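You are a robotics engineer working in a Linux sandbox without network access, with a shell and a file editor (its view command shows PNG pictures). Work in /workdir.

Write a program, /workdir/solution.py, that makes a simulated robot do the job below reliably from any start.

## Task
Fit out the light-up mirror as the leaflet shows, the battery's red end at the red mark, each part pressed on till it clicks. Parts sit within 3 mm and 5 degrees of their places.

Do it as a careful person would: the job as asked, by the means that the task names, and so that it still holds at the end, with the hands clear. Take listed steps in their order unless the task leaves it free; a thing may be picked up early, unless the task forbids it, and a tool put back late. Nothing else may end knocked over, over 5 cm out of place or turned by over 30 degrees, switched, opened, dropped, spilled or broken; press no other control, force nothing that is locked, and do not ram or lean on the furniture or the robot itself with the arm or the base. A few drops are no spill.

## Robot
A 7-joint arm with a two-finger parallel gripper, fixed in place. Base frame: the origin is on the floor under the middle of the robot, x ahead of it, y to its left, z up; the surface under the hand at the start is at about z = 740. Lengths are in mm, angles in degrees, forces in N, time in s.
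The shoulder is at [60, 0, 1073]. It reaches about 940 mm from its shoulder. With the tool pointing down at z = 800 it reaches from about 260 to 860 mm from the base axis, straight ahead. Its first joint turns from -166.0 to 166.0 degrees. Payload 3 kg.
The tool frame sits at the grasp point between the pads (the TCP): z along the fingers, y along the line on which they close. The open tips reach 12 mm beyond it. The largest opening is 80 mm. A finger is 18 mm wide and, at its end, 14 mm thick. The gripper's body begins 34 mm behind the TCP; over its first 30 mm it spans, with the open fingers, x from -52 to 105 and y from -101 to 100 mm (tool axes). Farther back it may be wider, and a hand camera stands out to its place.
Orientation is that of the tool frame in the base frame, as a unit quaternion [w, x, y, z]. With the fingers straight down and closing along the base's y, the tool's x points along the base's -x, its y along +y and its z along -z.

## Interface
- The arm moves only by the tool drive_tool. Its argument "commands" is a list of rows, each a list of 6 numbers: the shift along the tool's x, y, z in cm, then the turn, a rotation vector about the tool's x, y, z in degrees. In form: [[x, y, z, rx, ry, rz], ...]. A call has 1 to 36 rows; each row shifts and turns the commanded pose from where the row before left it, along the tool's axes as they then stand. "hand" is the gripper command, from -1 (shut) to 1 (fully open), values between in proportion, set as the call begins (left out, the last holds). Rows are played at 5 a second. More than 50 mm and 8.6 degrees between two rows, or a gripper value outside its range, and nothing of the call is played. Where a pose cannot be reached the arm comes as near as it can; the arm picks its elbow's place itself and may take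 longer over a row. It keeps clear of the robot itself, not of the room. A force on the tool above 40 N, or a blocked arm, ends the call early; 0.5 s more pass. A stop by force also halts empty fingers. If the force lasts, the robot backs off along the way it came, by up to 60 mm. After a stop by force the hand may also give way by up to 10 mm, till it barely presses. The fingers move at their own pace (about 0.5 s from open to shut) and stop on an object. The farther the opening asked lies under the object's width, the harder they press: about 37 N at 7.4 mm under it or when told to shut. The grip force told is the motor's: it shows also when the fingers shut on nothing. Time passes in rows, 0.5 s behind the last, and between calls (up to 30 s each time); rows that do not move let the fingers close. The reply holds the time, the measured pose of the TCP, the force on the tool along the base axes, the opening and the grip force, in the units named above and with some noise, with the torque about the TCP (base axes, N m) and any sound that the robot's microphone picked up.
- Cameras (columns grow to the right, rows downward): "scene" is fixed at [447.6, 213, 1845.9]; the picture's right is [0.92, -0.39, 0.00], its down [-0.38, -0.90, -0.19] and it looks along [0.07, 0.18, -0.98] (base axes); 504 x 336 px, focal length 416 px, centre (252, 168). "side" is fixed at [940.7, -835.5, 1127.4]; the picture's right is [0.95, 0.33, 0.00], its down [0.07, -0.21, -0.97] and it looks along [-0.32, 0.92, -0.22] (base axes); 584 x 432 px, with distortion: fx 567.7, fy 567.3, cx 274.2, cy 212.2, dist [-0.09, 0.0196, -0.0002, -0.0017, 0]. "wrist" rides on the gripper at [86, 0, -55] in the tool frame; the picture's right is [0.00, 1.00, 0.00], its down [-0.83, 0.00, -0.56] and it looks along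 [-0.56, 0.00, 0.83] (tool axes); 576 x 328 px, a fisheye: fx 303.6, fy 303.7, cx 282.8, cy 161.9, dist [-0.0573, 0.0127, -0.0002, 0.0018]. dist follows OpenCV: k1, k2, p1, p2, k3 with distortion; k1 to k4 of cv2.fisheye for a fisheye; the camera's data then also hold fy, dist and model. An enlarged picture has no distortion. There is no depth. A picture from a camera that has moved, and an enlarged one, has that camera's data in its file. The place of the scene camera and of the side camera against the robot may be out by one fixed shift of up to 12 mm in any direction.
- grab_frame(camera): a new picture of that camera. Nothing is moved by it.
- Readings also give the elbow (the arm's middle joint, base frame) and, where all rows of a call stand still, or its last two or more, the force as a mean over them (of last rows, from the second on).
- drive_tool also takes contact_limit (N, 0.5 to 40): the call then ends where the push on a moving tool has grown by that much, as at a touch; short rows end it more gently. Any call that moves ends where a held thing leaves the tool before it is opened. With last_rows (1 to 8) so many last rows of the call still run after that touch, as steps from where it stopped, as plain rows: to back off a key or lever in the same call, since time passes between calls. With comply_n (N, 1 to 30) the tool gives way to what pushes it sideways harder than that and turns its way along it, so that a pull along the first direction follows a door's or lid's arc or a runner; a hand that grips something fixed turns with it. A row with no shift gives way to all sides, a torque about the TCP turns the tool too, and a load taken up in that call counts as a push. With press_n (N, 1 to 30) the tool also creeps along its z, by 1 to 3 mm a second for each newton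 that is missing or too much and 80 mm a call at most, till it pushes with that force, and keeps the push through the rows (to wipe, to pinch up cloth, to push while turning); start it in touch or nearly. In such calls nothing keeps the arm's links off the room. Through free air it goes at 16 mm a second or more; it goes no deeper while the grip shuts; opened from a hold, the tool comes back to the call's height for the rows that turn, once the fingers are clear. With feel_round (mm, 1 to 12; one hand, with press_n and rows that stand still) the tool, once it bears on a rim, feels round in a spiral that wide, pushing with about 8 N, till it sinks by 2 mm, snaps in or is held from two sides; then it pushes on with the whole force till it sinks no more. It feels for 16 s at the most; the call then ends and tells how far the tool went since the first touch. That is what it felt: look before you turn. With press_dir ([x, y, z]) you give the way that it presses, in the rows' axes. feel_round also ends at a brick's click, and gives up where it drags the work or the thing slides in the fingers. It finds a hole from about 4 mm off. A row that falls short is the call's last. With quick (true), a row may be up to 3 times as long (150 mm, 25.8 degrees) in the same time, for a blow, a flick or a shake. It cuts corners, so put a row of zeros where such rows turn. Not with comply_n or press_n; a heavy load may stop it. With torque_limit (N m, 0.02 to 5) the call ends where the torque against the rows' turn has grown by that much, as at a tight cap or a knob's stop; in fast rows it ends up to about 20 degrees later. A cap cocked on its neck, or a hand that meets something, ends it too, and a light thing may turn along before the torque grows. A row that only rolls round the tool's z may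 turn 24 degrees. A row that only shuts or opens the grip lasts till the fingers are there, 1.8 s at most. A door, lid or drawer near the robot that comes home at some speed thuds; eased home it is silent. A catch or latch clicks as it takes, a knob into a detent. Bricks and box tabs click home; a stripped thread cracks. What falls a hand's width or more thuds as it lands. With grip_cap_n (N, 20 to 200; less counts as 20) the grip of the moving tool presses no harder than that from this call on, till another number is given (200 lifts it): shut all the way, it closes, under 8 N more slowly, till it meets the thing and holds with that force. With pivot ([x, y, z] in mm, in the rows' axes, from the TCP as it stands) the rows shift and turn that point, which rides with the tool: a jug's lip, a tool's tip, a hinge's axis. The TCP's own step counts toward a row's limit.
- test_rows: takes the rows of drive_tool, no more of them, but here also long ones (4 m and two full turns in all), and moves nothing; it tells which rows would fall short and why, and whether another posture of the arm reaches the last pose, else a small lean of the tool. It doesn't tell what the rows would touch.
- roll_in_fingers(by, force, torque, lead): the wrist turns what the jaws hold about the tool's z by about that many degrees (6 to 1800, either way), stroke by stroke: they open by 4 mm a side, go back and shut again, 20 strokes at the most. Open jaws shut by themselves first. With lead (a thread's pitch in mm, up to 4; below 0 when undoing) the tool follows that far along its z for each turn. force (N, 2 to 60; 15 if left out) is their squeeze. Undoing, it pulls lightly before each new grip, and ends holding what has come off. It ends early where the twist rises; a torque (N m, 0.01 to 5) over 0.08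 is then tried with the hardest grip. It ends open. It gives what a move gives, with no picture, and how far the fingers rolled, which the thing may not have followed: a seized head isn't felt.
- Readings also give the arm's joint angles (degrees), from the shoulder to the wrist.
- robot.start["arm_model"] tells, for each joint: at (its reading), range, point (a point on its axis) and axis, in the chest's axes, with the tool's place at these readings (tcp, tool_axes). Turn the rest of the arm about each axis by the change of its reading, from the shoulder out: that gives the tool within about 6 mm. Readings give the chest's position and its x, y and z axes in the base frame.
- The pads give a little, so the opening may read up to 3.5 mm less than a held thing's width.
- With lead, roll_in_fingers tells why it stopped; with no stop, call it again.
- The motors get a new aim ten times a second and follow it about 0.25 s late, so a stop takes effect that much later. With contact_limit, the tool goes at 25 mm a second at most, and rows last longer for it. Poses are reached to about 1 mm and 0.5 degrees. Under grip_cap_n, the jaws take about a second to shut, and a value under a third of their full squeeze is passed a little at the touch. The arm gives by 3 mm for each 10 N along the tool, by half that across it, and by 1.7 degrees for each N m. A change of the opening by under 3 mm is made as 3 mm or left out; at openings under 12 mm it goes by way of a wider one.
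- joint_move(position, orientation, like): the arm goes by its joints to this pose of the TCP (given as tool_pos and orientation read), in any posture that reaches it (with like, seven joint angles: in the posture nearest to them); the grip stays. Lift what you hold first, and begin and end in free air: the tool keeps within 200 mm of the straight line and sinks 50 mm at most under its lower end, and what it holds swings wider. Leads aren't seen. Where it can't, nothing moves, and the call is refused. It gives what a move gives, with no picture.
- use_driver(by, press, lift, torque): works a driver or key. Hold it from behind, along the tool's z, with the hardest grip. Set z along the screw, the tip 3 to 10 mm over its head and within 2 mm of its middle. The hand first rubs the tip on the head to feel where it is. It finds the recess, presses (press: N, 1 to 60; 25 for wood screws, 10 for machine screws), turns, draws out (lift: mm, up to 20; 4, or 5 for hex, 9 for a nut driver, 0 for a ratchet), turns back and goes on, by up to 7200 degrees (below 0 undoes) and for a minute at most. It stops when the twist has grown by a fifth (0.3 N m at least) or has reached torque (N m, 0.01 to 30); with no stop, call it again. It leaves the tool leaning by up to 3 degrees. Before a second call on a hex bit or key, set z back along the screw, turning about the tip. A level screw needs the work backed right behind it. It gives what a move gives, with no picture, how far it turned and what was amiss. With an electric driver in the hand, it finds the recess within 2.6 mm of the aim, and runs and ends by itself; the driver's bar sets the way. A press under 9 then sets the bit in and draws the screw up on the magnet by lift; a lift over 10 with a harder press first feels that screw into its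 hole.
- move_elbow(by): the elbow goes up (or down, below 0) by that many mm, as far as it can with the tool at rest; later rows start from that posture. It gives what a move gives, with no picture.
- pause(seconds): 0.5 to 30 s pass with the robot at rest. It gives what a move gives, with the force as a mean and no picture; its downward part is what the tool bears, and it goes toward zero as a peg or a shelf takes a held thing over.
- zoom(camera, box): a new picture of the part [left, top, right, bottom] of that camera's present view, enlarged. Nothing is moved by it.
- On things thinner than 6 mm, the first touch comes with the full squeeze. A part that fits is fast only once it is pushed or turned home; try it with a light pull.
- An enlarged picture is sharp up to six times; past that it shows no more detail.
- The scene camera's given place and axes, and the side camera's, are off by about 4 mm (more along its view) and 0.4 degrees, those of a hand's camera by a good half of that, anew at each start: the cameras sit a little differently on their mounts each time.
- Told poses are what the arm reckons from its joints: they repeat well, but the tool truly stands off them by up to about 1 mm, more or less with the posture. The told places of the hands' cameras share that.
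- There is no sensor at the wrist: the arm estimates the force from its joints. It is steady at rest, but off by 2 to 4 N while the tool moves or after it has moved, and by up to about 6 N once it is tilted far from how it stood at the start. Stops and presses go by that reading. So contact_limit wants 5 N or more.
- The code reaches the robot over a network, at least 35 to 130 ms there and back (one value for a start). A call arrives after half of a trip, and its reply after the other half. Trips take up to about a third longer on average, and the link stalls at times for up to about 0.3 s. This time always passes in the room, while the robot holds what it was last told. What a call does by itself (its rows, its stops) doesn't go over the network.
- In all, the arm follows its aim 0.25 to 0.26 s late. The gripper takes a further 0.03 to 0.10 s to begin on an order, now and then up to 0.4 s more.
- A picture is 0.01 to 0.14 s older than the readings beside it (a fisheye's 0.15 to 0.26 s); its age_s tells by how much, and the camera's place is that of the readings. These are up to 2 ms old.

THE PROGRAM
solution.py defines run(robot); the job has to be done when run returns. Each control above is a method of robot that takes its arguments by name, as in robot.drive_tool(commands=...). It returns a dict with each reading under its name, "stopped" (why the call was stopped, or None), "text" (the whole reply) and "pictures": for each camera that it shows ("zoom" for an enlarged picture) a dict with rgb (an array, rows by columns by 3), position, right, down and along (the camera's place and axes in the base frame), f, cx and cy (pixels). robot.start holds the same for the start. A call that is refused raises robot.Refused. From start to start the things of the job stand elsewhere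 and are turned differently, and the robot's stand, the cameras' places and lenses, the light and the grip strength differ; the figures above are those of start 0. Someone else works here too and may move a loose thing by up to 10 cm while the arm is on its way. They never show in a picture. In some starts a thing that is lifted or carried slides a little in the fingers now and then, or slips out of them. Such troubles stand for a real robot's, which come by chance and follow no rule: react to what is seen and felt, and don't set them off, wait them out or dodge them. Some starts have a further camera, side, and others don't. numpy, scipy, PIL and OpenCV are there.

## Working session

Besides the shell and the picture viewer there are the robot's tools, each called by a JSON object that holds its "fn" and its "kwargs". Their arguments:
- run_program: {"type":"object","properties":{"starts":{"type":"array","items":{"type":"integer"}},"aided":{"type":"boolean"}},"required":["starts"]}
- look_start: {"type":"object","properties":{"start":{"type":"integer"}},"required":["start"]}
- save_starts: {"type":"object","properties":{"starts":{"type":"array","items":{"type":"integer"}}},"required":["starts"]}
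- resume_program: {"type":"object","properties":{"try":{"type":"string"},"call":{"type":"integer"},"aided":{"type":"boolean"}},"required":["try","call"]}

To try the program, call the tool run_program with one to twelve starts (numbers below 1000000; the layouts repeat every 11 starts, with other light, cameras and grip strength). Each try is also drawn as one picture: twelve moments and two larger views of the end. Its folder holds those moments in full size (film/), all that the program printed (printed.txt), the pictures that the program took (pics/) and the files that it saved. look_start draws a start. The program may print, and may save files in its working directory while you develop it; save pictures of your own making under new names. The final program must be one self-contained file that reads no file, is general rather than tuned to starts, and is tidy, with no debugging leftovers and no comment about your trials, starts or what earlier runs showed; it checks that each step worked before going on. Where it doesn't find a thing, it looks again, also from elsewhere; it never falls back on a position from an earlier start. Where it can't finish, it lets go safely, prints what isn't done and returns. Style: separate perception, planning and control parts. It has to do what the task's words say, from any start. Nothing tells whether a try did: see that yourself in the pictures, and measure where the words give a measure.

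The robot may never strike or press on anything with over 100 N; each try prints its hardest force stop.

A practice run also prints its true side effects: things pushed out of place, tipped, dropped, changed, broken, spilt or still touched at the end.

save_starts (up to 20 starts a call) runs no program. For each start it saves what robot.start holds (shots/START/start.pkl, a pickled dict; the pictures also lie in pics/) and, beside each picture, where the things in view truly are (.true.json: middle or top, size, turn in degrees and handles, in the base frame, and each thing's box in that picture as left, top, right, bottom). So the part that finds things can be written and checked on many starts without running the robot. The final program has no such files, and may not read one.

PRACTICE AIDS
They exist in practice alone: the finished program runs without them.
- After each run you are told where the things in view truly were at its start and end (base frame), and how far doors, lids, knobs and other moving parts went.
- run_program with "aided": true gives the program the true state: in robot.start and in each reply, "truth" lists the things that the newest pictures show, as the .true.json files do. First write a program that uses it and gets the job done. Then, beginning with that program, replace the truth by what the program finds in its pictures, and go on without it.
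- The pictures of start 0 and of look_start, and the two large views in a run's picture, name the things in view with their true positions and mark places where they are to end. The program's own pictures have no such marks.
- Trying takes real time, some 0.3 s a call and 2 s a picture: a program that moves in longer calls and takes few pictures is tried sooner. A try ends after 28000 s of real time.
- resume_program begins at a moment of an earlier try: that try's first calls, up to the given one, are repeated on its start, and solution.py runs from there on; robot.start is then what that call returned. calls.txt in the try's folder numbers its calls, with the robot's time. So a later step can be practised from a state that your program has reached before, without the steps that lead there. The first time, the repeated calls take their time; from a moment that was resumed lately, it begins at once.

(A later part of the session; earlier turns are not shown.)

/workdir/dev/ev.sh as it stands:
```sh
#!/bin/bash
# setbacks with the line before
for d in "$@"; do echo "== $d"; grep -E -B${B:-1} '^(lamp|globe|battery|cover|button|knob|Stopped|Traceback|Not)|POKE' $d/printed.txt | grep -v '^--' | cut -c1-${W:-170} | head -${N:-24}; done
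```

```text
                                                                                                                                                                                                                                                                                                                                                                                                                                                                                                                                                                                                                                                                                                                                                                                                                                                                                                                                                                                                                                                                                                                                                                                                                                                                                                                                                                                                                                                                                                                                                                                                                                                                                                                                                                                                                                                                                                                                                                                                                                                                                                                                                                                                                                                                                                                                                                                                                                                                                   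                                                                       
END fitted 20 sim 1508 real 1409 cpu 122

start 403: the program ran to its end; ended at 1330 s after 630 calls; force stops 0; side effects: none; picture: runs/038_start403/film.png
truly, at the start (base frame, mm): mirror frame middle [680.0, 31.0, 759.0], turned 174.0 degrees; plug-in lamp middle [462.0, -214.0, 748.0], turned -96.0 degrees; frosted globe middle [829.0, 278.0, 758.0], turned -114.0 degrees; plug-in lamp middle [601.0, -460.0, 748.0], turned -121.0 degrees; frosted globe middle [781.0, 367.0, 758.0], turned -71.0 degrees; plug-in lamp middle [488.0, -265.0, 748.0], turned 42.0 degrees; frosted globe middle [544.0, 371.0, 758.0], turned 145.0 degrees; plug-in lamp middle [794.0, -360.0, 748.0], turned 4.0 degrees; frosted globe middle [425.0, -13.0, 758.0], turned -35.0 degrees; plug-in lamp middle [511.0, -159.0, 748.0], turned 134.0 degrees; frosted globe middle [459.0, 184.0, 758.0], turned 142.0 degrees; plug-in lamp middle [553.0, -404.0, 748.0], turned -153.0 degrees; frosted globe middle [555.0, 225.0, 758.0], turned -148.0 degrees; plug-in lamp middle [644.0, -146.0, 748.0], turned 173.0 degrees; frosted globe middle [677.0, 312.0, 758.0], turned -6.0 degrees; plug-in lamp middle [711.0, -197.0, 748.0], turned 61.0 degrees
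truly, at the end (base frame, mm): mirror frame middle [681.0, 30.0, 759.0], turned 174.0 degrees; plug-in lamp middle [709.0, -73.0, 782.0], turned -49.0 degrees; frosted globe middle [563.0, 15.0, 789.0], turned -96.0 degrees; plug-in lamp middle [632.0, -65.0, 782.0], turned -25.0 degrees; frosted globe middle [570.0, 88.0, 789.0], turned -96.0 degrees; plug-in lamp middle [555.0, -57.0, 782.0], turned -35.0 degrees; frosted globe middle [632.0, -65.0, 789.0], turned -126.0 degrees; plug-in lamp middle [570.0, 88.0, 782.0], turned -5.0 degrees; frosted globe middle [801.0, 64.0, 789.0], turned 24.0 degrees; plug-in lamp middle [786.0, -81.0, 782.0], turned -81.0 degrees; frosted globe middle [709.0, -73.0, 789.0], turned 174.0 degrees; plug-in lamp middle [563.0, 15.0, 782.0], turned -38.0 degrees; frosted globe middle [793.0, -9.0, 789.0], turned 24.0 degrees; plug-in lamp middle [801.0, 64.0, 782.0], turned 129.0 degrees; frosted globe middle [555.0, -57.0, 789.0], turned -127.0 degrees; plug-in lamp middle [793.0, -9.0, 782.0], turned -64.0 degrees
                                                                                                                                                                                                                                                                                                                                                                                                                                                                                                                                                                                                                                                                                                                                                                                                                                                                                                                                                                                                                                                                                                                                                                                                                                                                                                                                                                                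                                                                                                                                                                                                                                                                                                                                                                                                                                                                                                                                                                                                                                                                                                                                                                                                                                                                                                                                                                                                                                                                                                                                                                          
END fitted 20 sim 1330 real 1268 cpu 103

start 404: the program ran to its end; ended at 1448 s after 699 calls; force stops 0; side effects: none; picture: runs/038_start404/film.png
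truly, at the start (base frame, mm): mirror frame middle [396.0, 467.0, 759.0], turned -45.0 degrees; plug-in lamp middle [774.0, 203.0, 748.0], turned -79.0 degrees; frosted globe middle [277.0, 725.0, 758.0], turned 113.0 degrees; plug-in lamp middle [518.0, 80.0, 748.0], turned -103.0 degrees; frosted globe middle [246.0, 592.0, 758.0], turned -116.0 degrees; plug-in lamp middle [721.0, 120.0, 748.0], turned 5.0 degrees; frosted globe middle [253.0, 840.0, 758.0], turned 126.0 degrees; plug-in lamp middle [489.0, 120.0, 748.0], turned -26.0 degrees; frosted globe middle [212.0, 393.0, 758.0], turned 77.0 degrees; plug-in lamp middle [531.0, 237.0, 748.0], turned -142.0 degrees; frosted globe middle [174.0, 637.0, 758.0], turned -67.0 degrees; plug-in lamp middle [554.0, 202.0, 748.0], turned -104.0 degrees; frosted globe middle [142.0, 712.0, 758.0], turned 35.0 degrees; plug-in lamp middle [449.0, 222.0, 748.0], turned -101.0 degrees; frosted globe middle [81.0, 566.0, 758.0], turned 25.0 degrees; plug-in lamp middle [611.0, 435.0, 748.0], turned 49.0 degrees
truly, at the end (base frame, mm): mirror frame middle [397.0, 468.0, 759.0], turned -45.0 degrees; plug-in lamp middle [447.0, 354.0, 782.0], turned 1.0 degrees; frosted globe middle [386.0, 621.0, 789.0], turned -105.0 degrees; plug-in lamp middle [550.0, 457.0, 782.0], turned -13.0 degrees; frosted globe middle [496.0, 512.0, 789.0], turned -90.0 degrees; plug-in lamp middle [498.0, 405.0, 782.0], turned -2.0 degrees; frosted globe middle [447.0, 354.0, 789.0], turned -135.0 degrees; plug-in lamp middle [440.0, 567.0, 782.0], turned 0.0 degrees; frosted globe middle [498.0, 405.0, 789.0], turned 127.0 degrees; plug-in lamp middle [496.0, 512.0, 782.0], turned -1.0 degrees; frosted globe middle [440.0, 567.0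, 789.0], turned -105.0 degrees; plug-in lamp middle [386.0, 621.0, 782.0], turned -16.0 degrees; frosted globe middle [283.0, 518.0, 789.0], turned -15.0 degrees; plug-in lamp middle [283.0, 518.0, 782.0], turned -16.0 degrees; frosted globe middle [334.0, 570.0, 789.0], turned -134.0 degrees; plug-in lamp middle [334.0, 570.0, 782.0], turned -120.0 degrees
                                                                                                                                                                                                                                                                                                                                                                                                                                                                                                                                                                                                                                                                                                                                                                                                                                                                                                                                                                                                                                                                                                                                                                                                                                                                                                                                                                                                                                                                                                                                                                                                                                                                                                                                                                                                                                                                                                                                                                                                                                                                                                                       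                                                                                                                                                                                                                                                                                                                                                                                                                                   
END fitted 20 sim 1448 real 1415 cpu 143

start 405: the program ran to its end; ended at 1515 s after 709 calls; force stops 0; side effects: none; picture: runs/038_start405/film.png
truly, at the start (base frame, mm): mirror frame middle [589.0, -108.0, 759.0], turned -91.0 degrees; plug-in lamp middle [714.0, -380.0, 748.0], turned 100.0 degrees; frosted globe middle [696.0, 111.0, 758.0], turned 145.0 degrees; plug-in lamp middle [450.0, -419.0, 748.0], turned -169.0 degrees; frosted globe middle [714.0, 182.0, 758.0], turned -107.0 degrees; plug-in lamp middle [363.0, -393.0, 748.0], turned 156.0 degrees; frosted globe middle [423.0, 131.0, 758.0], turned 158.0 degrees; plug-in lamp middle [353.0, -314.0, 748.0], turned 130.0 degrees; frosted globe middle [451.0, 215.0, 758.0], turned -72.0 degrees; plug-in lamp middle [484.0, -298.0, 748.0], turned -117.0 degrees; frosted globe middle [389.0, 32.0, 758.0], turned -101.0 degrees; plug-in lamp middle [701.0, -292.0, 748.0], turned 22.0 degrees; frosted globe middle [594.0, 366.0, 758.0], turned 139.0 degrees; plug-in lamp middle [526.0, -479.0, 748.0], turned -28.0 degrees; frosted globe middle [530.0, 112.0, 758.0], turned 63.0 degrees; plug-in lamp middle [411.0, -159.0, 748.0], turned -143.0 degrees
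truly, at the end (base frame, mm): mirror frame middle [589.0, -107.0, 759.0], turned -92.0 degrees; plug-in lamp middle [620.0, 8.0, 782.0], turned 0.0 degrees; frosted globe middle [540.0, -221.0, 789.0], turned -137.0 degrees; plug-in lamp middle [688.0, -149.0, 782.0], turned -33.0 degrees; frosted globe middle [613.0, -223.0, 789.0], turned 178.0 degrees; plug-in lamp middle [613.0, -223.0, 782.0], turned -47.0 degrees; frosted globe middle [686.0, -226.0, 789.0], turned -151.0 degrees; plug-in lamp middle [540.0, -221.0, 782.0], turned -29.0 degrees; frosted globe middle [691.0, -71.0, 789.0], turned -151.0 degrees; plug-in lamp middle [686.0, -226.0, 782.0], turned -47.0 degrees; frosted globe middle [688.0, -149.0, 789.0], turned 160.0 degrees; plug-in lamp middle [693.0, 6.0, 782.0], turned 1.0 degrees; frosted globe middle [693.0, 6.0, 789.0], turned -92.0 degrees; plug-in lamp middle [691.0, -71.0, 782.0], turned -14.0 degrees; frosted globe middle [547.0, 11.0, 789.0], turned -107.0 degrees; plug-in lamp middle [547.0, 11.0, 782.0], turned -86.0 degrees
                                                                                                                                                                                                                                                                                                                                                                                                                                                                                                                                                                                                                                                                                                                                                                                                                                                                                                                                                                                                                                                                                                                                                                                                                                                                                                                                                                     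                                                                                                                                                                                                                                                                                                                                                                                                                                                                                                                                                                                                                                                                                                                                                                                                                                                                                                                                                                                                                                                                                                                                                                                     
END fitted 20 sim 1515 real 1432 cpu 139

start 406: the program ran to its end; ended at 1304 s after 613 calls; force stops 0; side effects: none; picture: runs/038_start406/film.png
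truly, at the start (base frame, mm): mirror frame middle [431.0, 361.0, 759.0], turned -45.0 degrees; plug-in lamp middle [703.0, -50.0, 748.0], turned -100.0 degrees; frosted globe middle [213.0, 654.0, 758.0], turned -137.0 degrees; plug-in lamp middle [486.0, 125.0, 748.0], turned -116.0 degrees; frosted globe middle [479.0, 636.0, 758.0], turned -42.0 degrees; plug-in lamp middle [810.0, 126.0, 748.0], turned 4.0 degrees; frosted globe middle [391.0, 720.0, 758.0], turned -14.0 degrees; plug-in lamp middle [780.0, 41.0, 748.0], turned 177.0 degrees; frosted globe middle [193.0, 427.0, 758.0], turned 114.0 degrees; plug-in lamp middle [430.0, 99.0, 748.0], turned 138.0 degrees; frosted globe middle [210.0, 513.0, 758.0], turned 35.0 degrees; plug-in lamp middle [625.0, 299.0, 748.0], turned -56.0 degrees; frosted globe middle [244.0, 575.0, 758.0], turned -71.0 degrees; plug-in lamp middle [502.0, 25.0, 748.0], turned -110.0 degrees; frosted globe middle [107.0, 495.0, 758.0], turned -99.0 degrees; plug-in lamp middle [537.0, 209.0, 748.0], turned 177.0 degrees
truly, at the end (base frame, mm): mirror frame middle [431.0, 362.0, 759.0], turned -45.0 degrees; plug-in lamp middle [583.0, 350.0, 782.0], turned 15.0 degrees; frosted globe middle [420.0, 515.0, 789.0], turned -45.0 degrees; plug-in lamp middle [480.0, 248.0, 782.0], turned 13.0 degrees; frosted globe middle [531.0, 299.0, 789.0], turned -90.0 degrees; plug-in lamp middle [474.0, 460.0, 782.0], turned 47.0 degrees; frosted globe middle [583.0, 350.0, 789.0], turned -90.0 degrees; plug-in lamp middle [529.0, 405.0, 782.0], turned -3.0 degrees; frosted globe middle [480.0, 248.0, 789.0], turned -90.0 degrees; plug-in lamp middle [531.0, 299.0, 782.0], turned -1.0 degrees; frosted globe middle [316.0, 412.0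, 789.0], turned -60.0 degrees; plug-in lamp middle [420.0, 515.0, 782.0], turned -1.0 degrees; frosted globe middle [368.0, 464.0, 789.0], turned -60.0 degrees; plug-in lamp middle [368.0, 464.0, 782.0], turned 47.0 degrees; frosted globe middle [474.0, 460.0, 789.0], turned -75.0 degrees; plug-in lamp middle [316.0, 412.0, 782.0], turned 10.0 degrees
                                                                                                                                                                                                                                                                                                                                                                                                                                                                                                                                                                                                                                                                                                                                                                                                                                                                                                                                                                                                                                                                                                                                                                                                                                                                                                                                                                                                                                                                                                                                                                                                                                                                                                                                                                                                                                                                                                                                                                                                                                                                                                                             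                                                                                                                                                                                                                                                                                                                                                                                                                             
END fitted 20 sim 1304 real 1253 cpu 106

start 407: the program ran to its end; ended at 1440 s after 636 calls; force stops 0; side effects: none; picture: runs/038_start407/film.png
truly, at the start (base frame, mm): mirror frame middle [490.0, 361.0, 759.0], turned -46.0 degrees; plug-in lamp middle [826.0, 284.0, 748.0], turned -123.0 degrees; frosted globe middle [182.0, 628.0, 758.0], turned -36.0 degrees; plug-in lamp middle [799.0, 314.0, 748.0], turned 9.0 degrees; frosted globe middle [448.0, 644.0, 758.0], turned -162.0 degrees; plug-in lamp middle [789.0, 257.0, 748.0], turned 116.0 degrees; frosted globe middle [424.0, 569.0, 758.0], turned -65.0 degrees; plug-in lamp middle [875.0, 145.0, 748.0], turned 33.0 degrees; frosted globe middle [264.0, 482.0, 758.0], turned 39.0 degrees; plug-in lamp middle [628.0, 143.0, 748.0], turned -24.0 degrees; frosted globe middle [118.0, 519.0, 758.0], turned -45.0 degrees; plug-in lamp middle [756.0, 383.0, 748.0], turned -46.0 degrees; frosted globe middle [525.0, 593.0, 758.0], turned 107.0 degrees; plug-in lamp middle [800.0, 0.0, 748.0], turned -99.0 degrees; frosted globe middle [347.0, 595.0, 758.0], turned -106.0 degrees; plug-in lamp middle [886.0, 214.0, 748.0], turned 39.0 degrees
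truly, at the end (base frame, mm): mirror frame middle [490.0, 360.0, 759.0], turned -45.0 degrees; plug-in lamp middle [480.0, 513.0, 782.0], turned 13.0 degrees; frosted globe middle [643.0, 347.0, 789.0], turned -91.0 degrees; plug-in lamp middle [589.0, 402.0, 782.0], turned -4.0 degrees; frosted globe middle [591.0, 296.0, 789.0], turned -90.0 degrees; plug-in lamp middle [428.0, 461.0, 782.0], turned 44.0 degrees; frosted globe middle [589.0, 402.0, 789.0], turned -45.0 degrees; plug-in lamp middle [539.0, 245.0, 782.0], turned -43.0 degrees; frosted globe middle [539.0, 245.0, 789.0], turned -90.0 degrees; plug-in lamp middle [643.0, 347.0, 782.0], turned -48.0 degrees; frosted globe middle [480.0, 513.0, 789.0], turned -46.0 degrees; plug-in lamp middle [376.0, 410.0, 782.0], turned -14.0 degrees; frosted globe middle [376.0, 410.0, 789.0], turned -61.0 degrees; plug-in lamp middle [591.0, 296.0, 782.0], turned 11.0 degrees; frosted globe middle [428.0, 461.0, 789.0], turned -61.0 degrees; plug-in lamp middle [534.0, 458.0, 782.0], turned -22.0 degrees
                                                                                                                                                                                                                                                                                                                                                                                                                                                                                                                                                                                                                                                                                                                                                                                                                                                                                                                                                                                                                                                                                                                                                                                                                                                                                                                                                                          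                                                                                                                                                                                                                                                                                                                                                                                                                                                                                                                                                                                                                                                                                                                                                                                                                                                                                                                                                                                                                                                                                                                                                                                
END fitted 20 sim 1440 real 1345 cpu 117

start 408: the program ran to its end; ended at 1346 s after 614 calls; force stops 0; side effects: none; picture: runs/038_start408/film.png
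truly, at the start (base frame, mm): mirror frame middle [483.0, 350.0, 759.0], turned -116.0 degrees; plug-in lamp middle [541.0, 46.0, 748.0], turned 152.0 degrees; frosted globe middle [260.0, 443.0, 758.0], turned 133.0 degrees; plug-in lamp middle [832.0, 87.0, 748.0], turned 158.0 degrees; frosted globe middle [415.0, 591.0, 758.0], turned 24.0 degrees; plug-in lamp middle [848.0, 257.0, 748.0], turned -179.0 degrees; frosted globe middle [169.0, 660.0, 758.0], turned -45.0 degrees; plug-in lamp middle [658.0, -54.0, 748.0], turned 40.0 degrees; frosted globe middle [291.0, 526.0, 758.0], turned 153.0 degrees; plug-in lamp middle [630.0, 33.0, 748.0], turned 31.0 degrees; frosted globe middle [325.0, 606.0, 758.0], turned -52.0 degrees; plug-in lamp middle [592.0, 166.0, 748.0], turned 93.0 degrees; frosted globe middle [165.0, 466.0, 758.0], turned -33.0 degrees; plug-in lamp middle [601.0, 88.0, 748.0], turned -82.0 degrees; frosted globe middle [356.0, 680.0, 758.0], turned 126.0 degrees; plug-in lamp middle [705.0, -33.0, 748.0], turned -137.0 degrees
truly, at the end (base frame, mm): mirror frame middle [485.0, 350.0, 759.0], turned -116.0 degrees; plug-in lamp middle [458.0, 234.0, 782.0], turned 33.0 degrees; frosted globe middle [458.0, 234.0, 789.0], turned -102.0 degrees; plug-in lamp middle [557.0, 271.0, 782.0], turned -12.0 degrees; frosted globe middle [392.0, 266.0, 789.0], turned -26.0 degrees; plug-in lamp middle [524.0, 202.0, 782.0], turned -13.0 degrees; frosted globe middle [524.0, 202.0, 789.0], turned -116.0 degrees; plug-in lamp middle [494.0, 474.0, 782.0], turned 19.0 degrees; frosted globe middle [625.0, 410.0, 789.0], turned -101.0 degrees; plug-in lamp middle [392.0, 266.0, 782.0], turned 30.0 degrees; frosted globe middle [560.0, 442.0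, 789.0], turned -87.0 degrees; plug-in lamp middle [625.0, 410.0, 782.0], turned -43.0 degrees; frosted globe middle [592.0, 341.0, 789.0], turned -116.0 degrees; plug-in lamp middle [560.0, 442.0, 782.0], turned 1.0 degrees; frosted globe middle [557.0, 271.0, 789.0], turned -116.0 degrees; plug-in lamp middle [592.0, 341.0, 782.0], turned 19.0 degrees
                                                                                                                                                                                                                                                                                                                                                                                                                                                                                                                                                                                                                                                                                                                                                                                                                                                                                                                                                                                                                                                                                                                                                                                                                                                                                                                                                                                                                                                                                                                                                                                                                                                                                                                                                                                                                                                                                                                                                                                                                                                                                                                           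                                                                                                                                                                                                                                                                                                                                                                                                                               
END fitted 20 sim 1346 real 1258 cpu 101

start 409: the program ran to its end; ended at 1356 s after 643 calls; force stops 0; side effects: none; picture: runs/038_start409/film.png
truly, at the start (base frame, mm): mirror frame middle [409.0, 447.0, 759.0], turned 46.0 degrees; plug-in lamp middle [646.0, 486.0, 748.0], turned -53.0 degrees; frosted globe middle [616.0, 547.0, 758.0], turned 172.0 degrees; plug-in lamp middle [464.0, 260.0, 748.0], turned -55.0 degrees; frosted globe middle [358.0, 692.0, 758.0], turned -136.0 degrees; plug-in lamp middle [617.0, 154.0, 748.0], turned 79.0 degrees; frosted globe middle [115.0, 816.0, 758.0], turned 62.0 degrees; plug-in lamp middle [572.0, 211.0, 748.0], turned 11.0 degrees; frosted globe middle [450.0, 698.0, 758.0], turned -3.0 degrees; plug-in lamp middle [728.0, 128.0, 748.0], turned 141.0 degrees; frosted globe middle [202.0, 628.0, 758.0], turned -29.0 degrees; plug-in lamp middle [522.0, 314.0, 748.0], turned 133.0 degrees; frosted globe middle [255.0, 577.0, 758.0], turned 178.0 degrees; plug-in lamp middle [601.0, 349.0, 748.0], turned 98.0 degrees; frosted globe middle [168.0, 755.0, 758.0], turned -57.0 degrees; plug-in lamp middle [508.0, 235.0, 748.0], turned 71.0 degrees
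truly, at the end (base frame, mm): mirror frame middle [379.0, 442.0, 759.0], turned 46.0 degrees; plug-in lamp middle [441.0, 544.0, 782.0], turned 34.0 degrees; frosted globe middle [332.0, 327.0, 789.0], turned -59.0 degrees; plug-in lamp middle [493.0, 494.0, 782.0], turned 14.0 degrees; frosted globe middle [280.0, 377.0, 789.0], turned -59.0 degrees; plug-in lamp middle [280.0, 483.0, 782.0], turned 31.0 degrees; frosted globe middle [388.0, 595.0, 789.0], turned -44.0 degrees; plug-in lamp middle [280.0, 377.0, 782.0], turned 46.0 degrees; frosted globe middle [335.0, 539.0, 789.0], turned -59.0 degrees; plug-in lamp middle [332.0, 327.0, 782.0], turned 21.0 degrees; frosted globe middle [280.0, 483.0, 789.0], turned -59.0 degrees; plug-in lamp middle [335.0, 539.0, 782.0], turned 31.0 degrees; frosted globe middle [227.0, 428.0, 789.0], turned -59.0 degrees; plug-in lamp middle [388.0, 595.0, 782.0], turned 0.0 degrees; frosted globe middle [441.0, 544.0, 789.0], turned -44.0 degrees; plug-in lamp middle [227.0, 428.0, 782.0], turned 30.0 degrees
                                                                                                                                                                                                                                                                                                                                                                                                                                                                                                                                                                                                                                                                                                                                                                                                                                                                                                                                                                                                                                                                                                                                                                                                                                                                                                                                                                                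                                                                                                                                                                                                                                                                                                                                                                                                                                                                                                                                                                                                                                                                                                                                                                                                                                                                                                                                                                                                                                                                                                                                                                          
END fitted 20 sim 1356 real 1293 cpu 113

start 410: the program ran to its end; ended at 1327 s after 636 calls; force stops 0; side effects: none; picture: runs/038_start410/film.png
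truly, at the start (base frame, mm): mirror frame middle [416.0, 292.0, 759.0], turned -34.0 degrees; plug-in lamp middle [493.0, 38.0, 748.0], turned -8.0 degrees; frosted globe middle [370.0, 535.0, 763.0], turned -40.0 degrees; plug-in lamp middle [569.0, 83.0, 748.0], turned -99.0 degrees; frosted globe middle [530.0, 488.0, 758.0], turned -154.0 degrees; plug-in lamp middle [583.0, 409.0, 748.0], turned 14.0 degrees; frosted globe middle [302.0, 719.0, 758.0], turned 99.0 degrees; plug-in lamp middle [611.0, 143.0, 748.0], turned 166.0 degrees; frosted globe middle [309.0, 558.0, 758.0], turned 143.0 degrees; plug-in lamp middle [877.0, 227.0, 748.0], turned 41.0 degrees; frosted globe middle [346.0, 626.0, 758.0], turned 156.0 degrees; plug-in lamp middle [873.0, 135.0, 748.0], turned 165.0 degrees; frosted globe middle [452.0, 569.0, 758.0], turned 80.0 degrees; plug-in lamp middle [652.0, 359.0, 748.0], turned -11.0 degrees; frosted globe middle [280.0, 467.0, 758.0], turned -116.0 degrees; plug-in lamp middle [642.0, 95.0, 748.0], turned 59.0 degrees
truly, at the end (base frame, mm): mirror frame middle [417.0, 293.0, 759.0], turned -34.0 degrees; plug-in lamp middle [487.0, 189.0, 782.0], turned -19.0 degrees; frosted globe middle [487.0, 189.0, 789.0], turned -135.0 degrees; plug-in lamp middle [441.0, 397.0, 782.0], turned 28.0 degrees; frosted globe middle [295.0, 320.0, 789.0], turned -124.0 degrees; plug-in lamp middle [295.0, 320.0, 782.0], turned -6.0 degrees; frosted globe middle [506.0, 353.0, 789.0], turned -34.0 degrees; plug-in lamp middle [377.0, 440.0, 782.0], turned 42.0 degrees; frosted globe middle [441.0, 397.0, 789.0], turned -64.0 degrees; plug-in lamp middle [506.0, 353.0, 782.0], turned -12.0 degrees; frosted globe middle [377.0, 440.0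, 789.0], turned -35.0 degrees; plug-in lamp middle [569.0, 310.0, 782.0], turned -4.0 degrees; frosted globe middle [528.0, 250.0, 789.0], turned -94.0 degrees; plug-in lamp middle [336.0, 380.0, 782.0], turned 27.0 degrees; frosted globe middle [336.0, 380.0, 789.0], turned -49.0 degrees; plug-in lamp middle [528.0, 250.0, 782.0], turned -1.0 degrees
                                                                                                                                                                                                                                                                                                                                                                                                                                                                                                                                                                                                                                                                                                                                                                                                                                                                                                                                                                                                                                                                                                                                                                                                                                                                                                                                                                                                                                                                                                                                                                                                                                                                                                                                                                                                                                                                                                                                                                                                                                                                                                                             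                                                                                                                                                                                                                                                                                                                                                                                                                             
END fitted 20 sim 1327 real 1256 cpu 101
```

```bash
cd /workdir && cat build.sh && ls src && cd dev && B=1 N=12 ./ev.sh ../runs/038_* 2>&1 | head -150
```

```text
#!/bin/bash
cd /workdir && python - "$@" <<'PY'
import glob,sys
s='\n\n\n'.join(open(f).read().strip('\n') for f in sorted(glob.glob('src/*.py')))+'\n'
for f in sys.argv[1:]: s+=open('dev/'+f).read()
open('solution.py','w').write(s); compile(s,'solution.py','exec'); print(len(s.splitlines()),'lines')
PY
10_geometry.py
20_models.py
31_camera.py
32_edges.py
33_survey.py
34_closeups.py
41_kinematics.py
42_planner.py
51_arm.py
60_job.py
== ../runs/038_start400
  #15 frame [-0.1, 0.5, 0.3] [0.0, 0.0, 0.0] q0.84
lamp: no click was heard
  #18 sits [0.1, -0.0, 1.6] q1.00
  POKE
     {} [59.1, 648.2, 859.2] F [1.3, 0.3, -2.8] gap 0.0  stopped in row 5: the held thing left the tool; the commanded pose is now the measured one
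globe: a move ended early: stopped in row 5: the held thing left the tool; the commanded pose is now the measured one
== ../runs/038_start401
  #29 frame [-0.3, -0.3, -0.5] [0.0, 0.0, -0.0] q0.86
lamp: no click was heard
  #32 sits [0.2, -0.2, 1.3] q1.00
  POKE
== ../runs/038_start402
  #24 examine lamp 0 [692.3, -49.2] moved [-1.9, 6.4, 0.0] 23 q0.00
lamp: the part is not where it was seen
== ../runs/038_start403
== ../runs/038_start404
  #28 sits [0.2, 0.2, 0.6] q0.99
  POKE
  #39 examine lamp 0 [594.5, 436.9] moved [-11.0, 6.9, 0.0] 88 q0.23
lamp: the part is not where it was seen
     {} [44.4, 652.3, 856.3] F [-1.0, 0.9, 1.4] gap 0.0  stopped in row 4: the held thing left the tool; the commanded pose is now the measured one
globe: a move ended early: stopped in row 4: the held thing left the tool; the commanded pose is now the measured one
== ../runs/038_start405
     {'contact_limit': 8} [386.5, 31.4, 768.8] F [2.1, 1.6, -1.4] gap 52.5  stop
globe: the hand met something on its way down
  #77 held [3.2, 0.2, 6.7] [0.0, 21.7, -0.1] q0.81
cover: the part has shifted in the fingers
== ../runs/038_start406
== ../runs/038_start407
== ../runs/038_start408
== ../runs/038_start409
  #9 frame [-6.5, -2.3, 2.2] [0.0, 0.0, -1.4] q0.37
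lamp: the frame is not where it was
== ../runs/038_start410
```

```bash
cd /workdir/dev && cat t13.py && python t13.py ../runs/038_* ; ls -la /workdir/m1.png; cd /workdir && ./build.sh && grep -n "open(\|pickle\|truth\|imwrite" solution.py
```

```text
from logs import *
ims=[]
for run in sys.argv[1:]:
    g=load(run)
    i=[i for i,e in enumerate(g) if e['tag']=='held' and e['kind']=='cover'][0]
    im=cam(g[i-1]).rgb.copy(); cv2.putText(im,run,(5,20),0,.7,(255,0,255),2); ims.append(cv2.resize(im,(400,400),interpolation=cv2.INTER_AREA))
save('/workdir/m1.png',grid(ims,3 if len(ims)<7 else 4))
-rw-r--r-- 1 agent agent 2043109 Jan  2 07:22 /workdir/m1.png
2008 lines
```

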